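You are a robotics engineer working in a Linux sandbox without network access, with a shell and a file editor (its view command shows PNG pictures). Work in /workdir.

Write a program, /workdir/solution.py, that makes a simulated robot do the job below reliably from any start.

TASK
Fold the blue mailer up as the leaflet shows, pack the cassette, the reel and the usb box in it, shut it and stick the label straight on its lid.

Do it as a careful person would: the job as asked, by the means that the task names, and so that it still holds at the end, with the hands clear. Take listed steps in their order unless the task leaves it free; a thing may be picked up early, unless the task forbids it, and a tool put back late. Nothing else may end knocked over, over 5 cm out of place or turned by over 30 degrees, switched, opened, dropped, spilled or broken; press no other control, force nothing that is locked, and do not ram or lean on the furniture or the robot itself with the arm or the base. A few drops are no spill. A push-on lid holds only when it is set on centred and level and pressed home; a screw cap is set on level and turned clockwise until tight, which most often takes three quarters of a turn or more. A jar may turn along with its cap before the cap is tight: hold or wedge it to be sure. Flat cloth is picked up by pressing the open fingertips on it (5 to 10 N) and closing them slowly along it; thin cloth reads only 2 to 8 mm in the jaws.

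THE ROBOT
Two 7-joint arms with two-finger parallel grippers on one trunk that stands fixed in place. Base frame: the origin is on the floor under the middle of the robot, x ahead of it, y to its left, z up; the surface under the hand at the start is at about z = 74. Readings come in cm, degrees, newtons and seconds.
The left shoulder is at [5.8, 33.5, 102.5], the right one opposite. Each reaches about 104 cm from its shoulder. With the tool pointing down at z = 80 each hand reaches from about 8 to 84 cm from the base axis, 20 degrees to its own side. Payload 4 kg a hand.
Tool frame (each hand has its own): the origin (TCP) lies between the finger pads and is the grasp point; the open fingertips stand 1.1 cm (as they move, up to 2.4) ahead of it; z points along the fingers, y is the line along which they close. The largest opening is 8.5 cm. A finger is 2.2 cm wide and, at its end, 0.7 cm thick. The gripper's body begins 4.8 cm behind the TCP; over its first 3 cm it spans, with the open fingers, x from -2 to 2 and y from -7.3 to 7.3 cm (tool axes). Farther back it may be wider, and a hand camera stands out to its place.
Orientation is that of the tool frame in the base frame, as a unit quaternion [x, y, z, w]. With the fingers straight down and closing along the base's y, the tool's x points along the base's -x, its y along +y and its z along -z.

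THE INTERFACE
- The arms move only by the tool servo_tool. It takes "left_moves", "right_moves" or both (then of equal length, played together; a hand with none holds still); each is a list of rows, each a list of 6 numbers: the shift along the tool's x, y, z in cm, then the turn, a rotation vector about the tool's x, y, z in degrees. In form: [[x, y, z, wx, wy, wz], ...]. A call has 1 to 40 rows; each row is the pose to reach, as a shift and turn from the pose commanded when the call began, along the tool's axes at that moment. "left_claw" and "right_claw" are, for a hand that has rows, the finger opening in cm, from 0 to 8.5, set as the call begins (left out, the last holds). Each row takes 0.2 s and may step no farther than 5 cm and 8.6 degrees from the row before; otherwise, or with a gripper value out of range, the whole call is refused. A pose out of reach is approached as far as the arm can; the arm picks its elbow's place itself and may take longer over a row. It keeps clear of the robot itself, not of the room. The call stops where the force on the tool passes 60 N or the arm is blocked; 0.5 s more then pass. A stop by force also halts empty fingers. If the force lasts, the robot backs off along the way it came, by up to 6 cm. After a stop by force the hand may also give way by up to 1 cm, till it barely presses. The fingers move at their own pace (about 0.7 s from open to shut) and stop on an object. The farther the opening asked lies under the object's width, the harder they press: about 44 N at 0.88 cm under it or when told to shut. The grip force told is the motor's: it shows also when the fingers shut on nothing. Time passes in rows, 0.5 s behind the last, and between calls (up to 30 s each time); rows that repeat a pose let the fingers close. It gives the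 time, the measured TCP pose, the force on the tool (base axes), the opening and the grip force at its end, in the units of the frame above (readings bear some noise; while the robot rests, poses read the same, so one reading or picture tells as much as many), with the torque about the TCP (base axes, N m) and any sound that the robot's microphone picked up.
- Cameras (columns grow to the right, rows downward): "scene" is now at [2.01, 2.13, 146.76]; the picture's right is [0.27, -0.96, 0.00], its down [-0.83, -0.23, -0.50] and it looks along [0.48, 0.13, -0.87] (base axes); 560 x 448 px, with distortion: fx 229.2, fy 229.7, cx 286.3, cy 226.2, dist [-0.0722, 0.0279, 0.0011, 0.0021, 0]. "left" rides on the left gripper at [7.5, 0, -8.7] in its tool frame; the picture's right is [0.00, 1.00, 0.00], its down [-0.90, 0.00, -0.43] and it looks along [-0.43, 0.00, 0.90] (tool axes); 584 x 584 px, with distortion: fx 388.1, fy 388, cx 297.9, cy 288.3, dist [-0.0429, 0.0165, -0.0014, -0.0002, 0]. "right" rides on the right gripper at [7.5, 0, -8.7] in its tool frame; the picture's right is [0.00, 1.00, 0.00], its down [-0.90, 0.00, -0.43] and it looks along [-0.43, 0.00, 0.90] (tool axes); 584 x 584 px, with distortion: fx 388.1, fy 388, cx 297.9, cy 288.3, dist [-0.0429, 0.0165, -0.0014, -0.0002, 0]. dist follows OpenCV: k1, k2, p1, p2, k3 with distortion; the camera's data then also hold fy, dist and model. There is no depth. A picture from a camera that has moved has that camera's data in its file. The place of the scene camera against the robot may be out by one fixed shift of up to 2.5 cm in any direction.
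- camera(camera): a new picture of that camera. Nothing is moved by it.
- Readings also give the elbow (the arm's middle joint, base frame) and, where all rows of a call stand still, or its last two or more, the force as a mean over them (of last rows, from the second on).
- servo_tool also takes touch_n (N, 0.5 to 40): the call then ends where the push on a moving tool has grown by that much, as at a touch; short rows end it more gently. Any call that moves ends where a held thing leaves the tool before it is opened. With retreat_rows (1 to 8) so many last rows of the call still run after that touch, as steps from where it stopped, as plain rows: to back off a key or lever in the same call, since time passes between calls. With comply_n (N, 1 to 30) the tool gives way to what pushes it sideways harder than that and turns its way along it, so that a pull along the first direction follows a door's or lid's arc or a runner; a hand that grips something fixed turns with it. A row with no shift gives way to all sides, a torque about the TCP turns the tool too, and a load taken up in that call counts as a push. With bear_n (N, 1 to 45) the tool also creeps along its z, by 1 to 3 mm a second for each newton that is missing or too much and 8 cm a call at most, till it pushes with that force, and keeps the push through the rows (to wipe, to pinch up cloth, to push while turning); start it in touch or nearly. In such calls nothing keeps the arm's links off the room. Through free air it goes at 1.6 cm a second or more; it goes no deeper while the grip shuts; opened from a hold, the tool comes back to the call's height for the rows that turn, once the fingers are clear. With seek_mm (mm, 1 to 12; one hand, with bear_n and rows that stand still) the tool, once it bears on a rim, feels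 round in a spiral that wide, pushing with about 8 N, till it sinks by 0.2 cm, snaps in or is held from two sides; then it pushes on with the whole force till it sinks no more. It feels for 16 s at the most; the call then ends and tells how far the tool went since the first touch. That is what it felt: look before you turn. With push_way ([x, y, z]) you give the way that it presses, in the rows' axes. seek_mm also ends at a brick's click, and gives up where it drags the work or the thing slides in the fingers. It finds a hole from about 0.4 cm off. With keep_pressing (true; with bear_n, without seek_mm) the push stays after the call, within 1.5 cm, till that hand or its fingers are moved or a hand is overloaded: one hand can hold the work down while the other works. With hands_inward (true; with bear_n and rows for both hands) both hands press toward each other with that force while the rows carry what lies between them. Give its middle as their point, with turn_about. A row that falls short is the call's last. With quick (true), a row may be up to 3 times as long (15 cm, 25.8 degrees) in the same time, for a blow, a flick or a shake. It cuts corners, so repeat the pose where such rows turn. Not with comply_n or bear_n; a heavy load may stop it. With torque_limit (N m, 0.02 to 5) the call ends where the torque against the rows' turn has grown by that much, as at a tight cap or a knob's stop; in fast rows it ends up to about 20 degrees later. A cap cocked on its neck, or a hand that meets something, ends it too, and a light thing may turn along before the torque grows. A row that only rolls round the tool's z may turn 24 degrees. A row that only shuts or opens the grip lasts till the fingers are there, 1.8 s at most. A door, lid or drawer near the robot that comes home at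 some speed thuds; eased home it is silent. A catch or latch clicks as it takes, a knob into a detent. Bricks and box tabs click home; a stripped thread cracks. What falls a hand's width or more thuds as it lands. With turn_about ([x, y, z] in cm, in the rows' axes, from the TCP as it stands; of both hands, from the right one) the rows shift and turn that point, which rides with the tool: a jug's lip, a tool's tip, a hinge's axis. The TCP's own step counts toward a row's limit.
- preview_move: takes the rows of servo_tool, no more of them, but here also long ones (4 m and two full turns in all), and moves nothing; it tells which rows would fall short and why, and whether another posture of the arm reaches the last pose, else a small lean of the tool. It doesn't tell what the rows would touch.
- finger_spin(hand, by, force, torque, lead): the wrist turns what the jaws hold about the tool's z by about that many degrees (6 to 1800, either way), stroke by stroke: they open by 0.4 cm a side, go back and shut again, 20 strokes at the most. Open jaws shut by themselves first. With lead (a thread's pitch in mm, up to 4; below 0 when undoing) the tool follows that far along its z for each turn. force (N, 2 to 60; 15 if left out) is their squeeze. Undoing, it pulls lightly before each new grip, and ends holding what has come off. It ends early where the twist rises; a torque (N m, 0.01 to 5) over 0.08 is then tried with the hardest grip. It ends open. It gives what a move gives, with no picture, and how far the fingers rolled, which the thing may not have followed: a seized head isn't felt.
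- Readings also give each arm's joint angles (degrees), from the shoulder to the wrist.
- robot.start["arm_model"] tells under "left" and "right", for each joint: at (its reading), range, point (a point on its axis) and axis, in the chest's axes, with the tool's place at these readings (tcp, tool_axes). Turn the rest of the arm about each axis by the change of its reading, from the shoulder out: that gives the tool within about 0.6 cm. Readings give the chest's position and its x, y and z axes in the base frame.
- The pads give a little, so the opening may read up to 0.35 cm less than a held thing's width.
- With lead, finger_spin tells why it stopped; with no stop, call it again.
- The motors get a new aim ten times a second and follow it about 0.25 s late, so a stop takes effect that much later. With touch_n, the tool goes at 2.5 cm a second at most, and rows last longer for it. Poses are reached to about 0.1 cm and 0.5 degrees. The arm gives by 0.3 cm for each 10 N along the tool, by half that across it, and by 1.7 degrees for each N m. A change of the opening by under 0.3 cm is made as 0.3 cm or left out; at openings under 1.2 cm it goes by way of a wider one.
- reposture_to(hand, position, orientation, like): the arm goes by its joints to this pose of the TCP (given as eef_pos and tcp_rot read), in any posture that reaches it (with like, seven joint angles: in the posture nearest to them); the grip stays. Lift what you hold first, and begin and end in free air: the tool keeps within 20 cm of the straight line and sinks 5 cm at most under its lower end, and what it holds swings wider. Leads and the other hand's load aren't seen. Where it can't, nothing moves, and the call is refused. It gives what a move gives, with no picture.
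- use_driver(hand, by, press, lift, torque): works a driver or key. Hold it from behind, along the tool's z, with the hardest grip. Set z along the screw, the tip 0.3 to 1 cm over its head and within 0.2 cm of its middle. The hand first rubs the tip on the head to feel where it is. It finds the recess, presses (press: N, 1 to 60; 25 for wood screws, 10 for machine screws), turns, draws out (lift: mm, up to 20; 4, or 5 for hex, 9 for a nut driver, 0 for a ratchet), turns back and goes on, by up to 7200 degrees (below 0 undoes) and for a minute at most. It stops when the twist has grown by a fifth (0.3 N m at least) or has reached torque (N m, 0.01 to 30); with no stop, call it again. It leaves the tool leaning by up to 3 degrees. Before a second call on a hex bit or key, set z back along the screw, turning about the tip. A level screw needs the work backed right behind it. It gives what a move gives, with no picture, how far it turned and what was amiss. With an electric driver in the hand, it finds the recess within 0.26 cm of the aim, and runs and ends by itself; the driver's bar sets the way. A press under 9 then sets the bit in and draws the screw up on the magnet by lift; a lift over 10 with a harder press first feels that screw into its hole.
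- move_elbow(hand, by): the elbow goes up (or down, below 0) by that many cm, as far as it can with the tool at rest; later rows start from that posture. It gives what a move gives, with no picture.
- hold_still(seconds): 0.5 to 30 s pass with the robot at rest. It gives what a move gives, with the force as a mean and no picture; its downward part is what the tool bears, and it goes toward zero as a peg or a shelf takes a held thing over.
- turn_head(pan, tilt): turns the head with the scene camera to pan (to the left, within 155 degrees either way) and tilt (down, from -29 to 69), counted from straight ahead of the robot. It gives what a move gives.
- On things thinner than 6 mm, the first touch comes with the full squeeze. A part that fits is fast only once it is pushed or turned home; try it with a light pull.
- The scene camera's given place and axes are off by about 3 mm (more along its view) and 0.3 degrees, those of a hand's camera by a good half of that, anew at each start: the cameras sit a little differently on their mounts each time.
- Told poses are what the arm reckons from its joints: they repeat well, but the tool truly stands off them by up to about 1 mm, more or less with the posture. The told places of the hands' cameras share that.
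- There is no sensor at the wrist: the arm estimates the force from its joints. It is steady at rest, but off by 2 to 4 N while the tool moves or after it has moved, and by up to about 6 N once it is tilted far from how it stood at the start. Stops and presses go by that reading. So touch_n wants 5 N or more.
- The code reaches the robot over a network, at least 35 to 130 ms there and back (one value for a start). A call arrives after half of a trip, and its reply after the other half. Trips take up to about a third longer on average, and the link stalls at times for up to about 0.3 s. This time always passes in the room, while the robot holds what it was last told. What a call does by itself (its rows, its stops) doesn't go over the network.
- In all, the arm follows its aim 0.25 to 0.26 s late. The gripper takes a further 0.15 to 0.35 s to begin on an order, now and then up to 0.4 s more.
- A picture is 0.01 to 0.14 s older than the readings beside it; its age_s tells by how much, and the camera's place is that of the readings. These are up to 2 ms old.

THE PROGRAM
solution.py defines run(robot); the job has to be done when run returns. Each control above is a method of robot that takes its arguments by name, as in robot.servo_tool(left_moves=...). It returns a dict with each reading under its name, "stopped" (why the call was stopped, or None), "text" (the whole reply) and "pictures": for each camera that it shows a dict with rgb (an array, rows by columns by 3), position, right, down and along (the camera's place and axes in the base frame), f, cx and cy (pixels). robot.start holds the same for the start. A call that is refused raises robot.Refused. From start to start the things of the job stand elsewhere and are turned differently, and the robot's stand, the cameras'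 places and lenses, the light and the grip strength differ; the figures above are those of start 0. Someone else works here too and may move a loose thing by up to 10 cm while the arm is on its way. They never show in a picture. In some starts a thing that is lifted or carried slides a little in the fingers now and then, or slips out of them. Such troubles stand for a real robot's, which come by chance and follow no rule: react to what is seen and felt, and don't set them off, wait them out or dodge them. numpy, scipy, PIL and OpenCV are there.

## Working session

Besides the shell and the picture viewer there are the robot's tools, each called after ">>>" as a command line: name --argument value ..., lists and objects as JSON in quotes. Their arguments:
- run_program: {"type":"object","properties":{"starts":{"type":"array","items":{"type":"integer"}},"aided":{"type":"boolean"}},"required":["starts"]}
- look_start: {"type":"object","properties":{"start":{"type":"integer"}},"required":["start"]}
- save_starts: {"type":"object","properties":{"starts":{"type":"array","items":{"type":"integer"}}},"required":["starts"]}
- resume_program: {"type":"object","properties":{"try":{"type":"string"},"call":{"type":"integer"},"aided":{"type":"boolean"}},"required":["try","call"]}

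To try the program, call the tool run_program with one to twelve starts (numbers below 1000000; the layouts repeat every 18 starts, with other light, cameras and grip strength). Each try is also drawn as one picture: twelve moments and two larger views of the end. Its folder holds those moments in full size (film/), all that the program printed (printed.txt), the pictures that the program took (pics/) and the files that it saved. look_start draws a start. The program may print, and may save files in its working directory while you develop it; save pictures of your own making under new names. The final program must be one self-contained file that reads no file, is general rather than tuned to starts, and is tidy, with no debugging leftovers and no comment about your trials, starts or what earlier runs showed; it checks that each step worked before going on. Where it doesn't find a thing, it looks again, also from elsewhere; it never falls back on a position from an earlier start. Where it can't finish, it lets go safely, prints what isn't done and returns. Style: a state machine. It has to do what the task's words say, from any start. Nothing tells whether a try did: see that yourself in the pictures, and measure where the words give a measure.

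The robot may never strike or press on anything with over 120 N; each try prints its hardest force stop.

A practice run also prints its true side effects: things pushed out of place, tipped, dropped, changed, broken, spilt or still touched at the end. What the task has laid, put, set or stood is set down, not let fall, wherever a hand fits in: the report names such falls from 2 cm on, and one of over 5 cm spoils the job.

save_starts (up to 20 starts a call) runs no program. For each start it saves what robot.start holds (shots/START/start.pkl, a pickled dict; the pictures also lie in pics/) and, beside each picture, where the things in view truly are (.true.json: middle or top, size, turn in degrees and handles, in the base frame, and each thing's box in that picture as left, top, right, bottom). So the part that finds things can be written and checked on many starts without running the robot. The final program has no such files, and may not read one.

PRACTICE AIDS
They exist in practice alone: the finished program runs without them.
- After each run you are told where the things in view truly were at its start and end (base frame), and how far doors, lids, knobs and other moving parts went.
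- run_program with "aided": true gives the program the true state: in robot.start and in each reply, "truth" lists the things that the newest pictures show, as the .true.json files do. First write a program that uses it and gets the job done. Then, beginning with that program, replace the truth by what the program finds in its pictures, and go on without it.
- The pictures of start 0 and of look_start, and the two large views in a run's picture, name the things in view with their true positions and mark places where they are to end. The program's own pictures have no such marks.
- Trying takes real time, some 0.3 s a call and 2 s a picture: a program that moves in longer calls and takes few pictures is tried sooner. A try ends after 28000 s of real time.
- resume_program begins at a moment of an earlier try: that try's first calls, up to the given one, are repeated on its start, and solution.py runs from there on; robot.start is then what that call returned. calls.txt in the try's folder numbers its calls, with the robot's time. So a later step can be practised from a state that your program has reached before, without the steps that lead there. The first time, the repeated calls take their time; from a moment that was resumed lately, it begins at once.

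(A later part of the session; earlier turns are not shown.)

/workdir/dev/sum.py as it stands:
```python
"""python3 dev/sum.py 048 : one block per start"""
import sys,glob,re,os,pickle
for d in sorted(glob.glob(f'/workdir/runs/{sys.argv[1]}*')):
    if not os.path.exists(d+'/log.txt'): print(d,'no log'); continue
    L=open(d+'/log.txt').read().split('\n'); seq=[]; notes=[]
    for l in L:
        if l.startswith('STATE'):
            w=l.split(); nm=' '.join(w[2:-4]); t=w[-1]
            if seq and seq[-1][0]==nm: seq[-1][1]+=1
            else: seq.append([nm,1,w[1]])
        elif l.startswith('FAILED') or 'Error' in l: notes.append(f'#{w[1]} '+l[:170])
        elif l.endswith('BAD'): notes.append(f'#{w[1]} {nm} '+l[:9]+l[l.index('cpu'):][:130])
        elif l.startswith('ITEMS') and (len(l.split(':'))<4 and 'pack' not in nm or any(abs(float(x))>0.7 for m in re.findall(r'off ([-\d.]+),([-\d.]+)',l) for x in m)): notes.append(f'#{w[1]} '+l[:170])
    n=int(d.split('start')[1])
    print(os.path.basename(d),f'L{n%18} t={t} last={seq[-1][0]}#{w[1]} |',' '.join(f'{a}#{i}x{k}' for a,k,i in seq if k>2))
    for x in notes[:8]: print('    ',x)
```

```bash
cd /workdir/src; cat e_table.py f_plan.py; cat x_hook.py; cat dev.sh mk.sh; cat dev/sum.py
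```

```text
CELL = 0.5
GRID = np.stack(np.meshgrid(np.arange(12, 102, CELL), np.arange(-68, 60, CELL), [TABLE], indexing='ij'), -1)[:, :, 0]


def disc(radius):
    n = 2 * round(radius / CELL) + 1
    return cv2.getStructuringElement(cv2.MORPH_ELLIPSE, (n, n))


def morph(mask, how, radius):
    return cv2.morphologyEx(mask.astype(np.uint8), how, disc(radius)) > 0


def rectangle(length, width):
    return np.array([(-1, -1), (1, -1), (1, 1), (-1, 1)]) * (length / 2, width / 2)


ITEM_HEIGHT = 1.6
ITEMS = {'usb box': rectangle(8.0, 4.2), 'cassette': rectangle(7.4, 5.2),
         'reel': np.array([2.7 * heading(a)[:2] for a in range(0, 360, 20)])}
LABEL = rectangle(10.0, 9.1)
LABEL_HEIGHT = 7.5
FEEDER = rectangle(12.0, 14.2) + (0, 2.5)


def edge_map(view, patch, blur):
    """The edges that a view shows on a level patch: their doubled direction, with a length from 0 to 1."""
    soft = cv2.GaussianBlur(np.sqrt(view.plan(view.rgb, patch)), (0, 0), blur)
    gx, gy = (cv2.Sobel(soft, cv2.CV_32F, *d) * blur for d in ((1, 0), (0, 1)))
    form = np.stack([(gx * gx - gy * gy).sum(2), 2 * (gx * gy).sum(2)], -1)
    size = np.linalg.norm(form, axis=2, keepdims=True) + 1e-6
    seen = cv2.resize(view.shows(patch[::8, ::8]).astype(np.float32), soft.shape[:2])[..., None]
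    peak = cv2.dilate(size, np.ones((5, 5), np.uint8))[..., None]
    return form / (peak + 6) * (peak / (peak + 100)) ** 0.25 * seen


def fit_slab(views, outline, thickness, near, reach, yaws):
    """Where about this point of its top face a slab best lies on the views' edges: middle, turn and score."""
    at, out = (np.c_[a, np.zeros(len(a))] for a in along_outline(outline, 0.6))
    size = reach + 3 + np.linalg.norm(outline, axis=1).max()
    span = np.arange(-size, size, 0.1)
    patch = np.stack(np.meshgrid(span, span, [0.0]), -1)[:, :, 0] + near
    middle, yaw = np.zeros(3), 0
    for blur, half, step, turns in ((2.0, reach, 0.3, yaws), (1.0, 0.4, 0.1, range(-5, 6)), (1.0, 0.1, 0.033, np.arange(-1, 1.1, 0.25))):
        maps = [edge_map(view, patch, blur) for view in views]
        offsets = np.arange(-half, half + 1e-6, step)
        places = middle + np.stack(np.meshgrid(offsets, offsets, [0.0]), -1).reshape(-1, 3)
        best = []
        for a in yaw + np.asarray(turns, float):
            R, score = turn(UP, a), 0
            nx, ny, _ = (normals := out @ R.T).T
            for view, edges in zip(views, maps):
                read = lambda points: sample(edges, ((places[:, None] + points)[..., :2] + size) / 0.1)
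                along = lambda e: np.maximum(e[..., 0] * (nx * nx - ny * ny) + e[..., 1] * 2 * nx * ny, 0)
                top = at @ R.T
                back = (view.eye - near - middle - top) * thickness / (view.eye[2] - near[2] + thickness)
                rim = top + back * ((back * normals).sum(1, keepdims=True) > 0)
                score += (0.75 * along(read(rim)) + 0.25 * along(read(top)) - 0.5 * along(read(rim + (0.3 + 0.3 * blur) * normals))).mean(1)
            best.append((score.max() / len(views), a, score.argmax()))
        score, yaw, k = max(best)
        middle = places[k]
    return near + middle, yaw, float(score)


def footprint(mailer):
    """Which points of the table the flat blank covers."""
    R, t = mailer.frame()
    return np.any([depth_in(outline, (GRID - t) @ R) > -0.3 for *_, outline in PANELS.values()], 0)


def fit_item(views, name, near, reach):
    return fit_slab(views, ITEMS[name], ITEM_HEIGHT, near, reach, [0] if name == 'reel' else range(0, 180, 6))


class Table:
    """The table's borders and the large things on it, found around the flat blank."""

    def __init__(self, view, mailer):
        blank = footprint(mailer)
        self.around = morph(blank, cv2.MORPH_DILATE, 5) & ~morph(blank, cv2.MORPH_DILATE, 1.5)
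        bare, blue, dim = self.colours(view)
        x, y = GRID[..., 0], GRID[..., 1]
        top = morph(bare, cv2.MORPH_OPEN, 1) | blank
        self.near = x[np.argmax(top[:, abs(y[0] - mailer.y) < 30].mean(1) > 0.5), 0] + 1
        self.right = y[0, np.argmax(top[(x[:, 0] > self.near) & (x[:, 0] < self.near + 40)].mean(0) > 0.5)] + 0.3
        fence = blue & (dim > 0.3) & ~blank
        self.far = x[np.argmax(fence[:, (y[0] > self.right + 2) & (y[0] < self.right + 40)].mean(1) > 0.6), 0] - 0.3
        self.inside = (x > self.near + 1) & (x < self.far - 1.2) & (y > self.right + 0.5)
        taken = self.patches(~bare & ~(blank & blue))
        _, part, stats, _ = cv2.connectedComponentsWithStats(taken.astype(np.uint8))
        self.large = taken & ((stats[part, 4] * CELL ** 2 > 170) | (stats[part, 0] + stats[part, 2] == len(y[0])))
        self.label = self.label_place(view)
        if self.label:
            R, middle = turn(UP, self.label[1]), self.label[0]
            feeder = depth_in(FEEDER, (GRID - middle) @ R) > 0
            self.large |= feeder | (taken & np.isin(part, part[feeder]) & (y > y[feeder].min()))

    def places(self):
        """Where the mailer is best worked on: flat, and once its right side is done."""
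        left, x = GRID[self.large][:, 1].min(), min(max(47, self.near + 14.5), self.far - 29.6)
        y = ramp(x, (44, 47), (-3, -1))
        return Mailer(x, min(y, left - 28.5), -88), Mailer(max(min(47.5, x + 1), self.near + 9.5), min(y, left - 35), -90)

    def colours(self, view, level=GRID):
        """Where the view shows bare table, where blue, and how much dimmer than the table it is."""
        tone, blue = np.log(view.plan(view.rgb, level) + 8), view.plan(view.blue, level) > 0.7
        change = np.median(np.log(view.plan(view.rgb, GRID)[self.around] + 8), 0) - tone
        paler, dim = change @ (-1, 1, 0), change[..., 1]
        gap = np.percentile(paler[(paler > 0.04) & (dim < 0.5) & ~blue], 25)
        return (paler < 0.6 * gap) & (dim < 0.9) & ~blue, blue, dim

    def patches(self, mask):
        return morph(morph(morph(mask & self.inside, cv2.MORPH_OPEN, 0.5), cv2.MORPH_CLOSE, 1), cv2.MORPH_OPEN, 1)

    def label_place(self, view):
        """The middle and turn of the label, a patch of white with the feeder's dark top behind it, or None."""
        level = GRID + LABEL_HEIGHT * UP
        bare, blue, dim = self.colours(view, level)
        paper, dark = (~bare & ~blue & (dim < 0.35)).astype(np.float32), (dim > 0.7).astype(np.float32)
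        score = cv2.blur(paper, (15, 15)) * cv2.dilate(cv2.blur(dark, (13, 5), anchor=(6, 0)), np.ones((15, 9), np.uint8), anchor=(4, 0))
        score -= cv2.blur(paper, (41, 41))
        score[~self.inside | (GRID[..., 0] > self.far - 20)] = 0
        fits = []
        for _ in range(3):
            near = level.reshape(-1, 3)[score.argmax()]
            fits.append(fit_slab([view], LABEL, 0, near, 4, range(-134, -45, 4)))
            score[np.linalg.norm(level - near, axis=2) < 7] = 0
        middle, yaw, score = max(fits, key=lambda fit: fit[2])
        return (middle, yaw) if score > 0.3 else None

    def spots(self, view, mailer, least):
        """The places where small things lie, the plainest first."""
        bare, blue, _ = self.colours(view)
        small = self.patches(~bare & ~blue) & ~morph(self.large, cv2.MORPH_DILATE, 2)
        if mailer.folds['back'] > 45:
            small[small] = ~covered(mailer.frames(), view.eye, GRID[small], -1e3)
        mass, spots = cv2.GaussianBlur(small.astype(np.float32), (0, 0), 1.8 / CELL), []
        while mass.max() > least and len(spots) < 7:
            spots.append(GRID.reshape(-1, 3)[mass.argmax()])
            mass[np.linalg.norm(GRID - spots[-1], axis=2) < 5.5] = 0
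        return spots


def blank_gaps(zones=()):
    """For points in the mailer's frame, on a grid 0.25 cm fine: how far they lie outside the flat blank and these zones."""
    free = np.ones((480, 480), np.uint8)
    for outline in [panel[3] for panel in PANELS.values()] + list(zones):
        cv2.fillPoly(free, [np.round(outline * 4 + 240).astype(np.int32)], 0)
    return (cv2.distanceTransform(free, cv2.DIST_L2, 5) - cv2.distanceTransform(1 - free, cv2.DIST_L2, 5)) / 4


PIVOT = vec(0, 5.5, 0)
NOOK = vec(15.1, 7.05, 0)
NOOKS = [NOOK * (a, b, 1) for a in (-1, 1) for b in (-1, 1)]
SWEPT = blank_gaps([rectangle(4, 4.4) + nook[:2] for nook in NOOKS])
WORKED = blank_gaps([rectangle(66, 8.5) + (0, 0.75), rectangle(36, 20), rectangle(17, 9) + (15, 25), rectangle(18, 6) + (0, -14)])
AROUND_BOX = rectangle(37, 20) + (0, 2)


def gaps(shape, path, points):
    """How near each point comes to the blank along a path, given as rows of the pivot's x and y and the yaw."""
    a = np.radians(path[:, 2:])
    dx, dy = points[:, 0] - path[:, :1], points[:, 1] - path[:, 1:2]
    local = np.stack([np.cos(a) * dx + np.sin(a) * dy, np.cos(a) * dy - np.sin(a) * dx], -1) + PIVOT[:2]
    i, j = np.moveaxis(np.clip(np.round(local * 4).astype(int) + 240, 0, 479), -1, 0)
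    return shape[j, i].min(0)


def work_gaps(places, points):
    """How far points lie from where the hands work, on the flat blank at the first place and on the box at the second."""
    R, t = places[1].frame()
    return np.minimum(gaps(WORKED, pivot_of(places[0])[None], points), -depth_in(AROUND_BOX, (points[:, :2] - t[:2]) @ R[:2, :2]))


def pivot_of(mailer):
    return vec(*mailer.point(*PIVOT)[:2], mailer.yaw)


def mailer_at(pivot):
    return Mailer(*(pivot[:2] - (turn(UP, pivot[2]) @ PIVOT)[:2]), pivot[2])


def rim_of(name, middle, yaw):
    """Points along an item's border as it lies on the table."""
    return along_outline(ITEMS[name], 1.0)[0] @ turn(UP, yaw)[:2, :2].T + middle[:2]


def rides(mailer, middle):
    """Whether an item lies on the middle of the flat blank, where it goes along with it."""
    R, t = mailer.frame()
    return depth_in(rectangle(10, 32) + (0, 8), (middle - t) @ R) > 0


def stroke(path):
    """The nook for the right hand (the left takes the opposite one) with which the hands get farthest along a path, and how far."""
    best = 0, NOOK
    c, s = np.cos(np.radians(path[:, 2])), np.sin(np.radians(path[:, 2]))
    for nook in NOOKS:
        good, ys = True, []
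        for hand, side in SIDE.items():
            X, Y, _ = side * nook - PIVOT
            x, y = path[:, 0] + c * X - s * Y, path[:, 1] + s * X + c * Y
            span = np.array([5.8 - x, -33.5 * side - y])
            camera = wrap(path[:, 2] - 90 * side * np.sign(nook[1]), 90 * side)
            good &= (abs(np.hypot(*span) - 49.2) < 22.3) & (twist(hand, span, camera) < 178) & (abs(camera - 90 * side) < 118)
            ys.append(y)
        good &= ys[0] - ys[1] > 8
        best = max(best, (int(np.argmin(np.r_[good, False])), nook), key=lambda pair: pair[0])
    return best


def plan_slide(mailer, goal, table, items):
    """A path that shifts, turns and shifts the flat blank to the goal, and the items that lie in its way."""
    start, end = pivot_of(mailer), pivot_of(goal)
    fence = np.c_[np.full(80, table.far), table.right + np.arange(80)]
    fixed = np.vstack([GRID[table.large & ~morph(table.large, cv2.MORPH_ERODE, 0.5)][::2, :2], fence])
    room = np.minimum(gaps(SWEPT, np.array([start, end]), fixed) - 0.3, 1.0)
    spots = [start[:2], end[:2]] + [(x, y) for x in np.arange(table.near + 16, table.far - 20, 2) for y in np.arange(table.right + 18, 12, 2)]
    angle = wrap(end[2] - start[2])
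    plans = []
    for spot in spots:
        for by in [angle] + [angle - math.copysign(360, angle)] * int(abs(angle) > 100):
            corners = [start, vec(*spot, start[2]), vec(*spot, start[2] + by), vec(*end[:2], start[2] + by)]
            legs = [np.linspace(a, b, math.ceil(np.linalg.norm((b - a) * (1, 1, 0.4)) / 1.2) + 1)[1:] for a, b in zip(corners, corners[1:])]
            path = np.vstack([start, *legs])
            done = strokes = 0
            while done < len(path) - 1 and strokes < 4:
                done, strokes = done + max(stroke(path[done:])[0] - 1, 0), strokes + 1
            if done == len(path) - 1:
                hit = [name for name, item in items.items() if gaps(SWEPT, path, rim_of(name, *item)).min() < 0.8 and not rides(mailer, item[0])]
                plans.append((len(path) + 15 * strokes + 25 * len(hit) + 300 * (room - gaps(SWEPT, path, fixed)).clip(0).max(), path, hit))
    if not plans:
        raise Failed('no way was found to turn the blank')
    return min(plans, key=lambda plan: plan[0])[1:]


def parking_places(name, path, places, table, items):
    """The middles and turns with which an item lies out of the way of this path, the best first: those clear of the work too."""
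    points, blank = GRID[table.inside], mailer_at(path[0])
    room = np.min([gaps(SWEPT, path[::2], points), points[:, 1] - table.right + 0.3]
                  + [-depth_in(ITEMS[n], (points - middle) @ turn(UP, yaw)) - 1.2 for n, (middle, yaw) in items.items() if n != name], 0)
    both, found = np.zeros((*GRID.shape[:2], 2), np.float32), []
    both[table.inside] = np.c_[room, work_gaps(places, points) + 0.3].clip(max=2)
    for yaw in 0, 90:
        size = np.ceil(abs(ITEMS[name] @ turn(UP, yaw)[:2, :2].T).max(0) / CELL).astype(int)
        free, work = np.moveaxis(cv2.erode(both, np.ones(2 * size - 1, np.uint8)), -1, 0)
        good = (free >= 1) & (GRID[..., 0] < table.far - 6) & (GRID[..., 1] < places[0].y)
        score = np.minimum(free, work) - 0.02 * np.linalg.norm(GRID - items[name][0], axis=2)
        found += [(s, middle + ITEM_HEIGHT * UP, yaw) for s, middle in zip(score[good], GRID[good])]
    found = [place[1:] for place in sorted(found, key=lambda place: -place[0])[:6000:3]]
    aboard = [blank.point(0, y, ITEM_HEIGHT + CARD) for y in (0, 10, 20)] if len(path) > 1 else []
    return found + [(p, yaw) for p in aboard for yaw in (0, 90) if all(np.linalg.norm(p - middle) > 9 for middle, _ in items.values())]


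def clearance(pose, opening, solids):
    """The least gap between a gripper and solids given as (middle, yaw, half sizes)."""
    balls = gripper_balls(pose, opening)
    gap = lambda middle, yaw, half: np.linalg.norm((abs((balls[:, :3] - middle) @ turn(UP, yaw)) - half).clip(0), axis=1)
    return min((gap(*solid) - balls[:, 3]).min() for solid in solids) + 0.6


def item_width(name):
    return float(np.ptp(ITEMS[name][:, 1]))


def holding(middle, yaw, pitch, roll, name):
    """The pose for the fingers on an item's long sides, with the camera at this yaw and the wrist pitched toward it."""
    R = turn(UP, yaw) @ tool(pitch, roll, 0)
    low = vec(middle[0], middle[1], middle[2] - ITEM_HEIGHT + 0.3 + 1.1 * abs(R[2, 0]) + 3 * abs(R[2, 1]))
    return low - tip_length(item_width(name)) * R[:, 2], R


def grasp_fault(name, middle, grasp, solids):
    """How badly the right hand gets at an item with this camera yaw, pitch and roll: under 20 where it can."""
    camera, pitch, roll = grasp
    p, R = holding(middle, *grasp, name)
    span = arm_span('right', (p, R))
    gap = min(clearance((p - up * R[:, 2], R), item_width(name) + 1.8, solids) for up in (0, 4, 8))
    wound = max(0, -60 - camera, twist('right', span, camera) - 182)
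    return 20 * (max(0, 0.4 - gap) + max(0, abs(np.linalg.norm(span) - 49) - 22)) + 2 * wound + abs(roll) + 0.3 * pitch + 0.02 * abs(camera - 150)


def best_grasp(name, middle, yaw, solids, pitches=(4, 11, 18, 25), rolls=(0, -7, 7), worst=30):
    """The camera's yaw, the pitch and the roll with which the right hand best takes an item, or None."""
    cameras = range(-30, 210, 30) if name == 'reel' else (wrap(yaw, 70), wrap(yaw + 180, 70))
    grasps = [(camera, pitch, roll) for camera in cameras for pitch in pitches for roll in rolls]
    fault, grasp = min((grasp_fault(name, middle, grasp, solids), grasp) for grasp in grasps)
    return grasp if fault < worst else None


LABEL_AT = vec(2.0, 0, 6.65)


def label_grip(middle, yaw, skew, roll=0.0, out=0.0):
    """The right hand's pose, from the side, with its fingertips on the near right corner of a label that lies so."""
    L = turn(UP, yaw)
    R = L @ turn((1, 0, 0), roll) @ turn(UP, skew) @ tool(80, 0, -90)
    return middle + L @ vec(3.6, -3.4, 0) - (tip_length(0) + out) * R[:, 2], R


# ---- development hook: logs, truth comparison, resume
import pickle, zlib, base64, sys, time, traceback
OPT = dict(override=False, stop=None, resume=None, fails=2)
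NAMES = {'back wall': 'back', 'front wall': 'front', 'tuck flap': 'tuck'}
for _h in SIDE:
    NAMES.update({f'{_h} outer wall': f'{_h} outer', f'{_h} wall top': f'{_h} top', f'{_h} inner wall': f'{_h} inner', f'{_h} lid wing': f'{_h} wing'})
PIV = {'back': (0, 5.65), 'front': (0, -5.65), 'left outer': (-9.32, 0), 'right outer': (9.32, 0)}
def short(n): return ''.join(w[0] for w in n.split()).upper() if ' ' in n else n
def true_mailer(T, old):
    m = T['blue mailer']; src = [(0, 0)]; dst = [m['centre'][:2]]
    for n, q in PIV.items():
        if n in T: src.append(q); dst.append(T[n]['pivot'][:2])
    src = np.array(src, float); dst = np.array(dst, float)
    s = src - src.mean(0); d = dst - dst.mean(0); a0 = math.radians(m['yaw'])
    a = math.degrees(math.atan2((s[:, 0] * d[:, 1] - s[:, 1] * d[:, 0]).sum() + 60 * math.sin(a0), (s * d).sum() + 60 * math.cos(a0)))
    c = dst.mean(0) - turn(UP, a)[:2, :2] @ src.mean(0)
    return Mailer(c[0], c[1], wrap(a, old.yaw), {**old.folds, **{n: t['now'] for n, t in T.items() if n in PANELS and 'now' in t}})
class Spy:
    def __init__(s, robot, first):
        s.robot, s.start, s.Refused, s.n, s.servo, s.T, s.when, s.lines, s.t, s.job = robot, robot.start, robot.Refused, first, first, {}, {}, [], 0, None
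    def log(s, *a): s.lines.append(' '.join(map(str, a)))
    def fresh(s, since): return {k: v for k, v in s.T.items() if s.when[k] >= since}
    def __getattr__(s, name):
        def call(**k):
            f = sys._getframe(1); chain = []
            while f:
                if f.f_code.co_name in Job.__dict__ or f.f_code.co_name in Worker.__dict__: chain.append(f'{f.f_code.co_name}:{f.f_lineno}')
                f = f.f_back
            s.n += 1
            try: r = getattr(s.robot, name)(**k)
            except s.Refused as e: s.log(' ', s.n, name, 'REFUSED', e); raise
            was = dict(s.T)
            for t in r.get('truth') or []:
                n = t['name'].replace('blue mailer ', ''); n = NAMES.get(n, n); s.T[n] = t; s.when[n] = s.n
            if name != 'camera' and 'left_eef_pos' in r:
                s.servo, s.t = s.n, r['time_s']; j = lambda v, d=0: ','.join(f'{x:.{d}f}' for x in v)
                hs = [h for h in SIDE if h + '_moves' in k or np.linalg.norm(r[h + '_wrist_force']) > 8 or k.get('hand') == h]
                ch = ' '.join(f"{short(n)}={t['now']:.0f}" for n, t in s.T.items() if 'now' in t and n in was and abs(t['now'] - was[n]['now']) > 1.5)
                ch += ''.join(f" {short(n)}@{j(t['centre'], 1)},{t.get('yaw')}t{t.get('tilt')}" for n, t in s.T.items() if n not in PANELS and 'centre' in t and n in was
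                              and (np.linalg.norm(vec(*t['centre']) - was[n]['centre']) > 0.25 or abs(t.get('yaw', 0) - was[n].get('yaw', 0)) > 1.5))
                s.log(' ', s.n, f'{s.t:.0f}s', '<'.join(chain[:2]), ' '.join(f"{h[0]}[{j(r[h + '_eef_pos'], 1)}]F[{j(r[h + '_wrist_force'])}]w{r[h + '_gripper_width']:.1f}" for h in hs),
                      '|', ch, r['stopped'] or '', ' '.join(re.findall('heard.*|.*out of reach.*', r['text']))[:150])
                s.joints.append((s.n, r['left_joint angles'], r['right_joint angles']))
            return r
        return call
real_run = run
def run(robot):
    res = OPT['resume'] and pickle.loads(zlib.decompress(base64.b64decode(OPT['resume'])))
    spy = Spy(robot, res['call'] if res else 0); spy.joints = []; spy.fails = 0; looks, states, G = [], [], globals()
    view0, find0, init0, items0 = Worker.view, G['find_mailer'], Worker.__init__, Worker.find_items
    def init(self, robot):
        init0(self, robot); spy.job = self
    def view(self, camera):
        v = view0(self, camera); v.call = spy.n; looks.append(dict(kind='view', call=spy.n, camera=camera, balls=v.balls, trims={k: t.copy() for k, t in self.trims.items()}, by=sys._getframe(1).f_code.co_name, T=spy.fresh(spy.n))); return v
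    def find(views, before, changed, fixed):
        t0 = time.process_time(); err = None
        try: M = find0(views, before, changed, fixed)
        except Failed as e: M, err = before.folded(changed), e
        T = spy.fresh(views[0].call); pack = lambda m: (m.x, m.y, m.yaw, dict(m.folds))
        rec = dict(kind='look', calls=[v.call for v in views], guess=pack(before), changed=dict(changed), fixed=set(fixed), found=pack(M), T=T, state=states[-1]['state'] if states else None); looks.append(rec)
        line = f'LOOK {views[0].call} {M.x:.1f},{M.y:.1f},{M.yaw:.1f} ' + ' '.join(f'{short(n)}={a:.0f}' for n, a in M.folds.items() if abs(a) > 0.6 and n not in fixed) + f' cpu{time.process_time() - t0:.1f} {err or ""}'
        if 'blue mailer' in T:
            W = true_mailer(T, M); rec['true'] = pack(W)
            bad = {n: W.folds[n] - M.folds[n] for n in PANELS if abs(W.folds[n] - M.folds[n]) > 2.5 and n not in fixed}
            line += f' || off {W.x - M.x:.2f},{W.y - M.y:.2f},{W.yaw - M.yaw:.1f} ' + ' '.join(f'{short(n)}{d:+.0f}' for n, d in bad.items())
            if err or max(abs(W.x - M.x), abs(W.y - M.y), abs(W.yaw - M.yaw) / 4) > 0.4 or any(abs(d) > 10 for d in bad.values()):
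                line += ' BAD'
                if OPT['override']: M, err = W, None
        spy.log(line)
        if err: raise err
        return M
    def find_items(self):
        n0 = spy.n; items0(self); T = spy.fresh(n0)
        spy.log('ITEMS', *[f"{short(n)}:{m[0]:.1f},{m[1]:.1f},{a:.0f}" + (f"(off {T[n]['centre'][0] - m[0]:.1f},{T[n]['centre'][1] - m[1]:.1f},{wrap(T[n]['yaw'] - a, 0, 180) * (n != 'reel'):.0f})" if n in T else '') for n, (m, a) in self.items.items()])
    Worker.__init__, Worker.view, G['find_mailer'], Worker.find_items = init, view, find, find_items
    def save():
        open('log.txt', 'w').write('\n'.join(spy.lines) + '\n'); pickle.dump(dict(looks=looks, states=states, joints=spy.joints, T=spy.T), open('dev.pkl', 'wb'))
    def traced(name, fn):
        def step(self, *args):
            if res and not states:
                self.trims.update(res['trims']); self.mailer = Mailer(*res['mailer']); self.table = Table.__new__(Table); self.table.__dict__.update(pickle.loads(zlib.decompress(res['table'])))
                self.places = self.table.places(); self.__dict__.update(res['rest']); states.append(res)
                self.scene = self.view('scene') if res['state'][0] in ('arrange', 'pack') else None
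                return (getattr(self, res['state'][0]), *res['state'][1:])
            M = self.mailer; raw = args; args = tuple(a for a in args if isinstance(a, str))
            states.append(dict(call=spy.servo, state=(name, *args), trims={k: t.copy() for k, t in self.trims.items()}, mailer=M and (M.x, M.y, M.yaw, dict(M.folds)), table=self.table and zlib.compress(pickle.dumps(self.table.__dict__)),
                               rest=pickle.loads(pickle.dumps({k: v for k, v in self.__dict__.items() if k not in ('hands', 'trims', 'mailer', 'table', 'places', 'scene')}))))
            spy.log('STATE', len(states) - 1, name, *args, f'call {spy.servo} t {spy.t:.0f}'); save()
            if OPT['stop'] and ' '.join((name, *args)).startswith(OPT['stop']): return None
            try: return fn(self, *raw)
            except (Failed, robot.Refused) as e:
                spy.log('FAILED', e); spy.fails += 1
                if spy.fails > OPT['fails']: print(e); return None
                raise
        step.__doc__ = fn.__doc__; step.__name__ = name
        return step
    for name, fn in list(Job.__dict__.items()):
        if callable(fn) and fn.__doc__ and fn.__doc__[0].islower(): setattr(Job, name, traced(name, fn))
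    try: real_run(spy)
    except Exception: spy.log(traceback.format_exc()); print(traceback.format_exc()[-400:])
    finally: save()
#!/bin/sh
# usage: dev.sh "override=True, stop='pack'" [run folder, state index]   builds solution.py with the hook
cd /workdir/src && python3 - "$@" <<'P'
import sys,pickle,zlib,base64
s=f'OPT.update({sys.argv[1]})\n'
if len(sys.argv)>2:
    st=pickle.load(open(f'/workdir/runs/{sys.argv[2]}/dev.pkl','rb'))['states'][int(sys.argv[3])]
    s+=f"OPT['resume'] = {base64.b64encode(zlib.compress(pickle.dumps(st))).decode()!r}\n"; print('resume at call',st['call'],st['state'])
open('x_opt.py','w').write(s)
P
./mk.sh x_hook.py x_opt.py
#!/bin/sh
# usage: mk.sh [dev file...]  (joined after the program)
cd /workdir/src && cat a_base.py b_hands.py c_mailer.py d_sight.py e_table.py f_plan.py g_body.py h_job.py "$@" > ../solution.py && python3 -m py_compile ../solution.pycat: dev/sum.py: No such file or directory
```

```bash
cd /workdir; cat dev/sum.py; ls dev; ls runs/048*; python3 dev/sum.py 048 | cut -c1-220 | head -80
```

```text
"""python3 dev/sum.py 048 : one block per start"""
import sys,glob,re,os,pickle
for d in sorted(glob.glob(f'/workdir/runs/{sys.argv[1]}*')):
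    if not os.path.exists(d+'/log.txt'): print(d,'no log'); continue
    L=open(d+'/log.txt').read().split('\n'); seq=[]; notes=[]
    for l in L:
        if l.startswith('STATE'):
            w=l.split(); nm=' '.join(w[2:-4]); t=w[-1]
            if seq and seq[-1][0]==nm: seq[-1][1]+=1
            else: seq.append([nm,1,w[1]])
        elif l.startswith('FAILED') or 'Error' in l: notes.append(f'#{w[1]} '+l[:170])
        elif l.endswith('BAD'): notes.append(f'#{w[1]} {nm} '+l[:9]+l[l.index('cpu'):][:130])
        elif l.startswith('ITEMS') and (len(l.split(':'))<4 and 'pack' not in nm or any(abs(float(x))>0.7 for m in re.findall(r'off ([-\d.]+),([-\d.]+)',l) for x in m)): notes.append(f'#{w[1]} '+l[:170])
    n=int(d.split('start')[1])
    print(os.path.basename(d),f'L{n%18} t={t} last={seq[-1][0]}#{w[1]} |',' '.join(f'{a}#{i}x{k}' for a,k,i in seq if k>2))
    for x in notes[:8]: print('    ',x)
cal.pkl
e1.py
e2.py
e3.py
e4.py
e5.py
e6.py
e7.py
ear1.py
geo.py
kin.py
lab1.py
layouts.pkl
lib0.py
libx.py
llib.py
look1.py
look2.py
ortho.py
plan1.py
sheet.py
show.py
sum.py
topview.py
v1.py
v2.py
v3.py
v4.py
v5.py
vlib.py
runs/048_start48:
calls.txt
dev.pkl
film
film.png
log.txt
pics
printed.txt
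solution.py

runs/048_start49:
calls.txt
dev.pkl
film
film.png
log.txt
pics
printed.txt
solution.py

runs/048_start50:
calls.txt
dev.pkl
film
film.png
log.txt
pics
printed.txt
solution.py

runs/048_start51:
calls.txt
dev.pkl
film
film.png
log.txt
pics
printed.txt
solution.py

runs/048_start52:
calls.txt
dev.pkl
film
film.png
log.txt
pics
printed.txt
solution.py

runs/048_start53:
calls.txt
dev.pkl
film
film.png
log.txt
pics
printed.txt
solution.py

runs/048_start56:
calls.txt
dev.pkl
film
film.png
log.txt
pics
printed.txt
solution.py

runs/048_start62:
calls.txt
dev.pkl
film
film.png
log.txt
pics
printed.txt
solution.py
048_start48 L12 t=178 last=arrange#12 | arrange#1x3
     #3 FAILED the fingers did not get the usb box
     #6 FAILED the fingers did not get the usb box
     #9 FAILED the fingers did not get the usb box
     #12 FAILED the fingers did not get the usb box
048_start49 L13 t=190 last=recover#11 | arrange#1x6
     #7 FAILED the left hand was stopped: out of reach
     #9 FAILED the left hand was stopped: out of reach
     #10 FAILED the hands were stopped: out of reach
     #11 FAILED the hands were stopped: out of reach
048_start50 L14 t=40 last=recover#4 | recover#2x3
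     #1 FAILED the right hand was stopped: out of reach
     #2 FAILED the left hand was stopped: out of reach
     #3 FAILED the left hand was stopped: out of reach
     #4 FAILED the left hand was stopped: out of reach
048_start51 L15 t=465 last=recover#27 | arrange#1x5
     #26 roll_side right LOOK 203 cpu7.3 the mailer was not found || off -0.44,-5.65,-29.6 back-7 RT-30 RI+29 RFE+3 BAD
     #26 FAILED the mailer was not found
     #27 ValueError: need at least one array to concatenate
048_start52 L16 t=246 last=arrange#14 | arrange#1x5
     #5 FAILED the fingers did not get the usb box
     #8 FAILED the fingers did not get the usb box
     #11 FAILED the fingers did not get the usb box
     #14 FAILED the fingers did not get the usb box
048_start53 L17 t=256 last=arrange#14 | arrange#1x3 arrange#11x4
     #3 FAILED the fingers did not get the usb box
     #6 FAILED the fingers did not get the usb box
     #9 FAILED the fingers did not get the usb box
     #11 ITEMS reel:64.0,-32.6,2(off 0.0,0.0,-0) cassette:78.5,-17.0,6(off -0.2,0.1,0) UB:35.2,60.7,90(off 21.0,-89.2,21)
     #14 FAILED the usb box lies out of the fingers' reach
048_start56 L2 t=276 last=recover#14 | arrange#1x6 back_wall#9x3 recover#12x3
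     #11 FAILED the left hand was stopped: out of reach
     #12 FAILED the hands were stopped: out of reach
     #13 FAILED the hands were stopped: out of reach
     #14 FAILED the hands were stopped: out of reach
048_start62 L8 t=575 last=recover#33 | arrange#1x9 recover#31x3
     #1 ITEMS reel:51.9,-11.5,4(off -0.2,0.1,0) UB:65.0,-14.7,137(off -0.1,0.0,1)
     #2 ITEMS reel:51.9,-11.5,3(off -0.2,0.1,0) UB:65.0,-14.7,138(off -0.1,0.0,0)
     #30 roll_side right LOOK 264 cpu7.4 the mailer was not found || off 0.20,-5.63,-32.9 back-4 RT-31 RI+30 BAD
     #30 FAILED the mailer was not found
     #31 recover LOOK 272 cpu7.2 the mailer was not found || off 0.29,-5.62,-32.6 back-9 RT-30 RI+30 BAD
     #31 FAILED the mailer was not found
     #32 recover LOOK 280 cpu7.2 the mailer was not found || off 0.38,-5.45,-32.9 back-10 RT-30 RI+30 BAD
     #32 FAILED the mailer was not found
```

```bash
cd /workdir; awk '/STATE 26/,/STATE 27/' runs/048_start51/log.txt | cut -c1-210; grep -n "roll_side" runs/047_start42/log.txt | cut -c1-200 | sed -n 1,45p
```

```text
STATE 26 roll_side right call 162 t 399
  166 406s hold:1050<hold_tray:1055 l[47.2,-10.2,76.7]F[-0,-0,15]w0.0 |   
  167 408s roll_side:1414 l[47.2,-10.2,76.7]F[-0,-0,15]w0.0 r[47.5,-36.6,81.1]F[1,1,0]w7.2 |   
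  168 410s roll_side:1415 l[47.2,-10.2,76.7]F[-0,-1,15]w0.0 r[48.5,-21.7,82.2]F[0,-1,1]w7.2 | RI=35 RT=14 RO=90 RFE=90  
  169 411s roll_side:1418 l[47.2,-10.2,76.7]F[-0,-0,15]w0.0 r[48.6,-20.9,82.0]F[1,-1,1]w6.9 | RI=42 RT=22  
  170 412s roll_side:1418 l[47.2,-10.2,76.7]F[-0,-1,15]w0.0 r[48.6,-20.4,81.7]F[2,0,4]w6.4 | RI=55 RT=26  
  171 413s roll_side:1418 l[47.2,-10.2,76.7]F[0,-1,15]w0.0 r[48.6,-20.1,81.4]F[-0,2,1]w5.9 | RI=70  
  172 416s let_go:1059<leave_tray:1063 l[43.6,1.1,92.7]F[2,-1,1]w0.0 |   
  173 417s roll_side:1418 r[48.6,-19.9,81.0]F[2,2,3]w5.3 | RI=87  
  174 418s roll_side:1418 r[48.4,-19.9,80.6]F[1,2,1]w4.6 | RI=103 RO=88  
  175 420s roll_side:1418 r[48.0,-20.3,79.7]F[0,2,3]w3.6 | RI=122 RT=22  
  176 421s roll_side:1418 r[47.6,-20.6,78.9]F[2,-1,2]w2.8 | RI=135 RO=90 BM@47.2,-12.5,74.1,-94.0t0  
  177 423s roll_side:1418 r[47.6,-21.1,78.7]F[2,-1,4]w2.0 | RI=131 RT=34  
  178 425s roll_side:1423 r[47.5,-21.4,78.5]F[-1,-0,5]w1.5 | RI=126 RT=47  
  179 426s roll_side:1427 r[47.4,-21.4,77.7]F[-0,-2,6]w1.3 | RI=120 RT=55 stopped in row 3 (right hand): the held thing left the tool; the commanded pose is now the measured one 
  180 427s roll_side:1427 l[43.6,1.1,92.6]F[2,-1,1]w0.0 r[47.4,-21.4,77.5]F[2,-6,26]w1.4 | RI=110 RT=65  
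  181 429s roll_side:1428 r[47.4,-21.4,77.5]F[2,-2,24]w1.0 | RI=114  
  182 430s roll_side:1429 r[47.5,-21.3,77.5]F[2,0,14]w1.6 | RI=109  
  183 432s roll_side:1430 r[47.5,-21.3,77.4]F[3,-2,38]w1.6 | RI=106 RT=70  
  184 433s roll_side:1427 r[47.5,-21.3,77.5]F[3,1,23]w1.6 |   
  185 435s roll_side:1428 r[47.4,-21.3,77.5]F[4,-1,21]w0.9 | RI=111  
  186 437s roll_side:1429 r[47.5,-21.2,77.5]F[4,0,11]w1.6 | RI=108  
  187 438s roll_side:1430 r[47.4,-21.2,77.4]F[5,-2,36]w1.6 |   
  188 440s roll_side:1427 r[47.5,-21.3,77.5]F[4,-2,22]w1.6 |   
  189 442s roll_side:1428 r[47.4,-21.2,77.5]F[5,-2,21]w0.9 | RI=111  
  190 443s roll_side:1429 r[47.5,-21.2,77.5]F[2,-1,12]w1.6 | RI=107  
  191 445s roll_side:1430 r[47.4,-21.2,77.4]F[3,-2,38]w1.6 |   
  192 446s roll_side:1427 r[47.4,-21.2,77.5]F[2,1,23]w1.6 |   
  193 448s roll_side:1428 r[47.4,-21.2,77.5]F[1,4,18]w0.9 | RI=111  
  194 450s roll_side:1429 r[47.5,-21.2,77.5]F[3,2,12]w1.6 | RI=108  
  195 451s roll_side:1430 r[47.4,-21.2,77.4]F[4,-2,36]w1.6 |   
  196 453s roll_side:1427 r[47.4,-21.2,77.5]F[6,1,22]w1.6 |   
  197 454s roll_side:1428 r[47.5,-21.1,77.5]F[5,-0,23]w0.9 | RI=111  
  198 456s roll_side:1429 r[47.5,-21.2,77.5]F[3,3,13]w1.6 | RI=106  
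  199 458s roll_side:1430 r[47.4,-21.1,77.4]F[4,-0,37]w1.6 |   
  200 459s roll_side:1433 r[47.4,-21.3,78.3]F[2,-1,0]w2.5 | RI=108 RT=56 BM@47.0,-13.1,74.3,-95.0t1  
  201 463s roll_side:1434 r[43.1,-28.9,93.2]F[1,-1,-0]w2.6 | RT=54 BM@40.2,-22.0,86.6,-88.0t33  
  202 465s look:949<roll_side:1435 l[43.9,2.7,99.1]F[-0,-0,1]w0.0 r[43.9,-27.5,99.0]F[2,1,2]w0.9 | back=86 RI=120 RT=60 BM@46.8,-18.5,102.5,-135.0t65  
LOOK 203 47.1,-12.4,266.2 front=89 back=93 lid=-12 LBE=88 LFE=90 RO=90 RT=90 RI=90 RBE=92 RFE=87 cpu7.3 the mailer was not found || off -0.44,-5.65,-29.6 back-7 RT-30 RI+29 RFE+3 BAD
FAILED the mailer was not found
STATE 27 recover call 202 t 465
223:STATE 31 roll_side right call 233 t 506
225:  238 512s roll_side:1307 l[46.2,-1.4,76.7]F[-0,0,14]w0.0 r[46.3,-27.6,81.2]F[2,1,2]w7.2 |   
226:  239 514s roll_side:1308 l[46.2,-1.4,76.7]F[-0,0,13]w0.0 r[47.3,-12.7,82.1]F[1,-1,2]w7.2 | RI=36 RT=16 RO=90 RBE=90 RFE=90 back=85  
227:  240 515s roll_side:1311 l[46.2,-1.4,76.7]F[-0,0,14]w0.0 r[47.3,-11.9,81.8]F[2,-3,-0]w7.0 | RI=40 RT=27  
228:  241 517s roll_side:1311 l[46.2,-1.4,76.7]F[-1,0,14]w0.0 r[47.3,-11.7,81.6]F[0,-3,2]w6.2 | RI=48 RT=36  
229:  242 518s roll_side:1311 l[46.2,-1.4,76.7]F[-1,0,14]w0.0 r[47.3,-11.3,81.3]F[1,-4,2]w5.8 | RI=51 RT=44  
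232:  245 522s roll_side:1311 r[47.3,-11.0,80.9]F[2,-2,3]w5.2 | RI=55 RT=55  
233:  246 523s roll_side:1311 r[47.1,-11.0,80.4]F[2,-0,-1]w4.6 | RI=61 RT=64  
234:  247 524s roll_side:1311 r[46.9,-11.3,79.6]F[2,2,0]w3.8 | RI=64 RT=77 RO=87  
235:  248 526s roll_side:1311 r[46.4,-11.6,78.8]F[1,0,0]w2.6 | RI=74 RT=86 RO=89  
236:  249 528s roll_side:1311 r[46.3,-12.1,78.7]F[0,0,1]w1.9 | RI=88 RT=80  
237:  250 529s roll_side:1316 r[46.3,-12.3,78.6]F[0,3,4]w1.1 | RI=109 RT=70  
238:  251 530s roll_side:1320 r[46.2,-12.4,77.4]F[1,2,3]w1.3 | RI=97 RT=83 back=88 stopped in row 3 (right hand): the held thing left the tool; the commanded pose is now the measured one heard: click,
239:  252 531s roll_side:1320 r[46.1,-12.4,77.3]F[-4,2,16]w1.3 | RI=94 RT=85  
240:  253 533s roll_side:1321 r[46.4,-12.2,77.3]F[5,1,16]w0.9 | RT=87 BM@46.6,-3.1,74.2,-94.0t0  
241:  254 534s roll_side:1322 r[46.4,-12.3,77.3]F[0,2,6]w1.6 |   
242:  255 536s roll_side:1323 r[46.4,-12.3,77.2]F[-0,3,26]w1.6 | RI=88 RT=91  
243:  256 538s roll_side:1326 r[46.5,-12.4,78.3]F[2,2,0]w2.5 |  BM@46.5,-3.3,74.1,-94.0t0  
244:  257 540s roll_side:1327 r[41.5,-20.2,93.0]F[2,0,-2]w2.5 |   
245:  258 544s look:880<roll_side:1328 l[42.9,11.6,99.1]F[-1,-2,-0]w0.0 r[43.0,-18.6,99.0]F[2,-0,0]w0.0 |   
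247:STATE 32 roll_side right call 258 t 544
286:STATE 41 roll_side left call 296 t 622
288:  301 628s roll_side:1307 l[49.0,22.6,81.5]F[-1,-3,-2]w7.2 r[47.7,-3.3,76.7]F[1,-1,13]w0.0 |   
289:  302 630s roll_side:1308 l[49.4,7.9,82.2]F[-3,1,0]w7.2 r[47.7,-3.2,76.7]F[1,-2,13]w0.0 | LI=38 LT=16 LBE=90 LO=90 LFE=90  
290:  303 631s roll_side:1311 l[49.3,7.3,82.0]F[-2,3,-1]w6.8 r[47.7,-3.3,76.7]F[1,-3,14]w0.0 | LI=47 LT=21  
291:  304 632s roll_side:1311 l[49.3,7.0,81.7]F[-1,-0,-0]w6.2 | LI=60 LT=23 stopped in row 3 (left hand): the held thing left the tool; the commanded pose is now the measured one 
292:  305 634s roll_side:1311 l[49.4,6.7,81.5]F[-1,-2,-0]w6.4 | LI=64 LT=21 BM@47.7,-1.6,74.1,-89.0t0  
293:  306 636s roll_side:1311 l[49.5,6.5,81.2]F[0,-3,1]w5.9 | LI=78  
295:  308 639s roll_side:1311 l[49.3,6.3,80.8]F[-0,-2,1]w5.3 | LI=94  
296:  309 641s roll_side:1311 l[49.1,6.2,80.3]F[0,-3,-0]w4.6 | LI=109 LO=85  
297:  310 643s roll_side:1311 l[48.8,6.6,79.4]F[0,-2,0]w3.7 | LI=124 LO=88  
298:  311 644s roll_side:1311 l[48.3,6.9,78.7]F[0,-1,-1]w2.7 | LI=136 LO=90  
299:  312 646s roll_side:1311 l[48.3,7.5,78.5]F[-2,-1,2]w1.9 | LI=130 LT=36  
300:  313 648s roll_side:1316 l[48.3,7.7,78.2]F[-0,-3,0]w1.4 | LI=126 LT=48  
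301:  314 651s roll_side:1320 l[48.3,7.8,77.5]F[-0,-2,3]w1.3 | LI=111 LT=65 stopped in row 4 (left hand): the held thing left the tool; the commanded pose is now the measured one 
302:  315 652s roll_side:1320 l[48.3,7.8,77.4]F[-2,-0,19]w1.4 | LI=106 LT=70  
303:  316 654s roll_side:1321 l[48.4,7.6,77.4]F[-0,-2,11]w0.9 | LI=110 BM@48.0,-1.4,74.2,-89.0t0  
304:  317 655s roll_side:1322 l[48.4,7.6,77.5]F[1,-4,8]w1.6 | LI=108  
305:  318 657s roll_side:1323 l[48.4,7.5,77.2]F[0,-4,26]w1.6 | LI=93 LT=87  heard: click, click
306:  319 658s roll_side:1326 l[48.3,7.6,78.3]F[-2,-3,0]w2.5 |   
307:  320 660s roll_side:1327 l[43.6,15.5,92.9]F[-0,-2,-1]w2.5 |   
308:  321 663s look:880<roll_side:1328 l[44.4,13.9,99.0]F[1,-1,-0]w0.0 r[44.4,-16.2,99.7]F[2,-1,-0]w0.0 |   
310:STATE 42 roll_side left call 321 t 663
```

```bash
cd /workdir; awk '/STATE 30/,/STATE 31/' runs/048_start62/log.txt | cut -c1-190 | sed -n 1,24p;  grep -h "^LOOK" runs/048_start62/log.txt | sed -n '/./p' | tail -7 | cut -c1-230; grep -h "^LOOK" runs/048_start51/log.txt | tail -4 | cut -c1-230; grep -h "^LOOK" runs/047_start42/log.txt | sed -n 13,17p | cut -c1-230
```

```text
STATE 30 roll_side right call 223 t 472
  227 479s hold:1050<hold_tray:1055 l[44.8,0.7,76.8]F[-0,1,12]w0.0 |   
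  228 482s roll_side:1414 l[44.8,0.7,76.8]F[-0,1,12]w0.0 r[46.2,-25.6,81.1]F[0,-0,1]w7.2 |   
  229 483s roll_side:1415 l[44.8,0.7,76.8]F[-0,1,12]w0.0 r[46.5,-10.6,82.2]F[-1,-1,1]w7.2 | RBE=90 RO=90 RT=14 RI=36  
  230 485s roll_side:1418 l[44.8,0.7,76.8]F[-0,1,12]w0.0 r[46.5,-9.8,82.1]F[1,-0,3]w6.9 | RT=21 RI=44  
  231 486s roll_side:1418 l[44.8,0.7,76.8]F[-0,1,12]w0.0 r[46.4,-9.4,81.7]F[-1,-2,4]w6.5 | RT=24 RI=57  
  232 487s roll_side:1418 l[44.8,0.7,76.8]F[-0,1,12]w0.0 r[46.5,-9.2,81.4]F[0,0,3]w5.9 | RI=72  
  233 490s let_go:1059<leave_tray:1063 l[40.7,12.0,92.6]F[0,0,-1]w0.0 |   
  234 491s roll_side:1418 r[46.5,-9.0,81.0]F[0,0,2]w5.3 | RI=88  
  235 492s roll_side:1418 r[46.4,-8.9,80.5]F[1,0,1]w4.6 | RI=104  
  236 493s roll_side:1418 r[46.0,-9.3,79.6]F[2,2,2]w3.8 | RI=121  
  237 495s roll_side:1418 r[45.6,-9.6,78.9]F[1,0,4]w2.6 | RO=90 RI=135  
  238 497s roll_side:1418 r[45.5,-10.2,78.6]F[1,-1,3]w2.0 | RT=34 RI=131 BM@44.9,-1.8,74.1,-91.0t0  
  239 499s roll_side:1423 r[45.5,-10.3,78.4]F[0,-0,4]w1.6 | RT=44 RI=127  
  240 502s roll_side:1427 r[45.4,-10.6,77.6]F[-0,-0,4]w1.4 | RT=59 RI=116 stopped in row 4 (right hand): the held thing left the tool; the commanded pose is now the measured one 
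  241 502s roll_side:1427 l[40.7,12.0,92.6]F[0,-0,-1]w0.0 r[45.5,-10.5,77.5]F[-2,-2,25]w1.4 | RT=66 RI=109  
  242 504s roll_side:1428 r[45.6,-10.4,77.5]F[1,-0,19]w1.0 | RI=112 BM@45.0,-1.4,74.2,-90.0t0  
  243 506s roll_side:1429 r[45.7,-10.3,77.5]F[3,-1,12]w1.6 | RI=108  
  244 508s roll_side:1430 r[45.6,-10.3,77.5]F[3,-2,31]w1.6 | RT=70 RI=106  
  245 509s roll_side:1427 r[45.6,-10.3,77.5]F[4,1,19]w1.6 |   
  246 511s roll_side:1428 r[45.6,-10.2,77.5]F[3,1,25]w0.9 | RI=111  
  247 513s roll_side:1429 r[45.7,-10.2,77.5]F[3,0,9]w1.6 | RI=107  
  248 514s roll_side:1430 r[45.6,-10.2,77.4]F[2,2,32]w1.6 |   
  249 516s roll_side:1427 r[45.6,-10.2,77.5]F[3,3,22]w1.6 |   
LOOK 205 44.7,-1.8,268.7 front=90 back=92 lid=-11 LBE=87 LFE=90 RBE=88 RFE=90 cpu2.9  || off -0.02,0.03,0.3 
LOOK 216 44.7,-1.6,268.6 front=90 back=93 lid=-11 LBE=87 LFE=90 RT=3 RI=15 RBE=88 RFE=90 cpu2.6  || off -0.04,0.02,0.4 
LOOK 224 44.8,-1.4,268.8 front=89 back=92 lid=-11 LBE=87 LFE=90 RO=34 RT=3 RI=16 RBE=88 RFE=90 cpu3.0  || off -0.00,0.07,0.2 
LOOK 264 44.8,-1.4,268.8 front=89 back=92 lid=-11 LBE=87 LFE=90 RO=90 RT=90 RI=90 RBE=88 RFE=90 cpu7.4 the mailer was not found || off 0.20,-5.63,-32.9 back-4 RT-31 RI+30 BAD
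LOOK 272 44.8,-1.4,268.8 front=89 back=92 lid=-11 LBE=87 LFE=90 RO=90 RT=90 RI=90 RBE=88 RFE=90 cpu7.2 the mailer was not found || off 0.29,-5.62,-32.6 back-9 RT-30 RI+30 BAD
LOOK 280 44.8,-1.4,268.8 front=89 back=92 lid=-11 LBE=87 LFE=90 RO=90 RT=90 RI=90 RBE=88 RFE=90 cpu7.2 the mailer was not found || off 0.38,-5.45,-32.9 back-10 RT-30 RI+30 BAD
LOOK 288 44.8,-1.4,268.8 front=89 back=92 lid=-11 LBE=87 LFE=90 RO=90 RT=90 RI=90 RBE=88 RFE=90 cpu7.3 the mailer was not found || off 0.33,-5.27,-32.3 back-10 RT-30 RI+30 BAD
LOOK 144 47.0,-12.9,266.0 front=90 back=92 lid=-12 LBE=88 LFE=90 RBE=92 RFE=87 cpu3.1  || off -0.00,0.05,0.2 RBE-3
LOOK 155 47.1,-12.6,266.1 front=90 back=93 lid=-12 LBE=88 LFE=90 RT=3 RI=16 RBE=92 RFE=87 cpu2.6  || off 0.05,0.11,-0.1 RBE-3
LOOK 163 47.1,-12.4,266.2 front=89 back=93 lid=-12 LBE=88 LFE=90 RO=34 RT=3 RI=16 RBE=92 RFE=87 cpu3.3  || off 0.04,0.05,-0.1 RBE-3
LOOK 203 47.1,-12.4,266.2 front=89 back=93 lid=-12 LBE=88 LFE=90 RO=90 RT=90 RI=90 RBE=92 RFE=87 cpu7.3 the mailer was not found || off -0.44,-5.65,-29.6 back-7 RT-30 RI+29 RFE+3 BAD
LOOK 215 46.0,-4.3,266.4 front=90 back=92 lid=-11 tuck=1 LBE=86 LFE=86 RBE=81 RFE=79 cpu0.2  || off 0.08,0.18,-0.3 
LOOK 226 46.0,-4.0,266.2 front=89 back=92 lid=-11 tuck=1 LBE=87 LFE=86 RT=4 RI=15 RBE=81 RFE=78 cpu0.2  || off 0.07,0.17,-0.2 
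LOOK 234 46.1,-3.7,266.3 front=84 back=87 lid=-12 tuck=1 LBE=86 LFE=86 RO=35 RT=2 RI=15 RBE=81 RFE=79 cpu0.3  || off -0.00,0.24,-0.3 RFE+8 OVERRIDE
LOOK 259 46.5,-3.5,266.6 front=85 back=88 lid=-12 LBE=86 LFE=87 RO=90 RT=92 RI=86 RBE=83 RFE=85 cpu0.3  || off 0.06,0.18,-0.5 RBE+7 RFE+5 OVERRIDE
LOOK 268 47.6,-1.0,-89.6 front=85 back=88 lid=-12 LBE=85 LFE=87 RO=90 RT=91 RI=87 RBE=87 RFE=85 RW=1 cpu0.2  || off 0.04,0.21,-0.4 RFE+4
```

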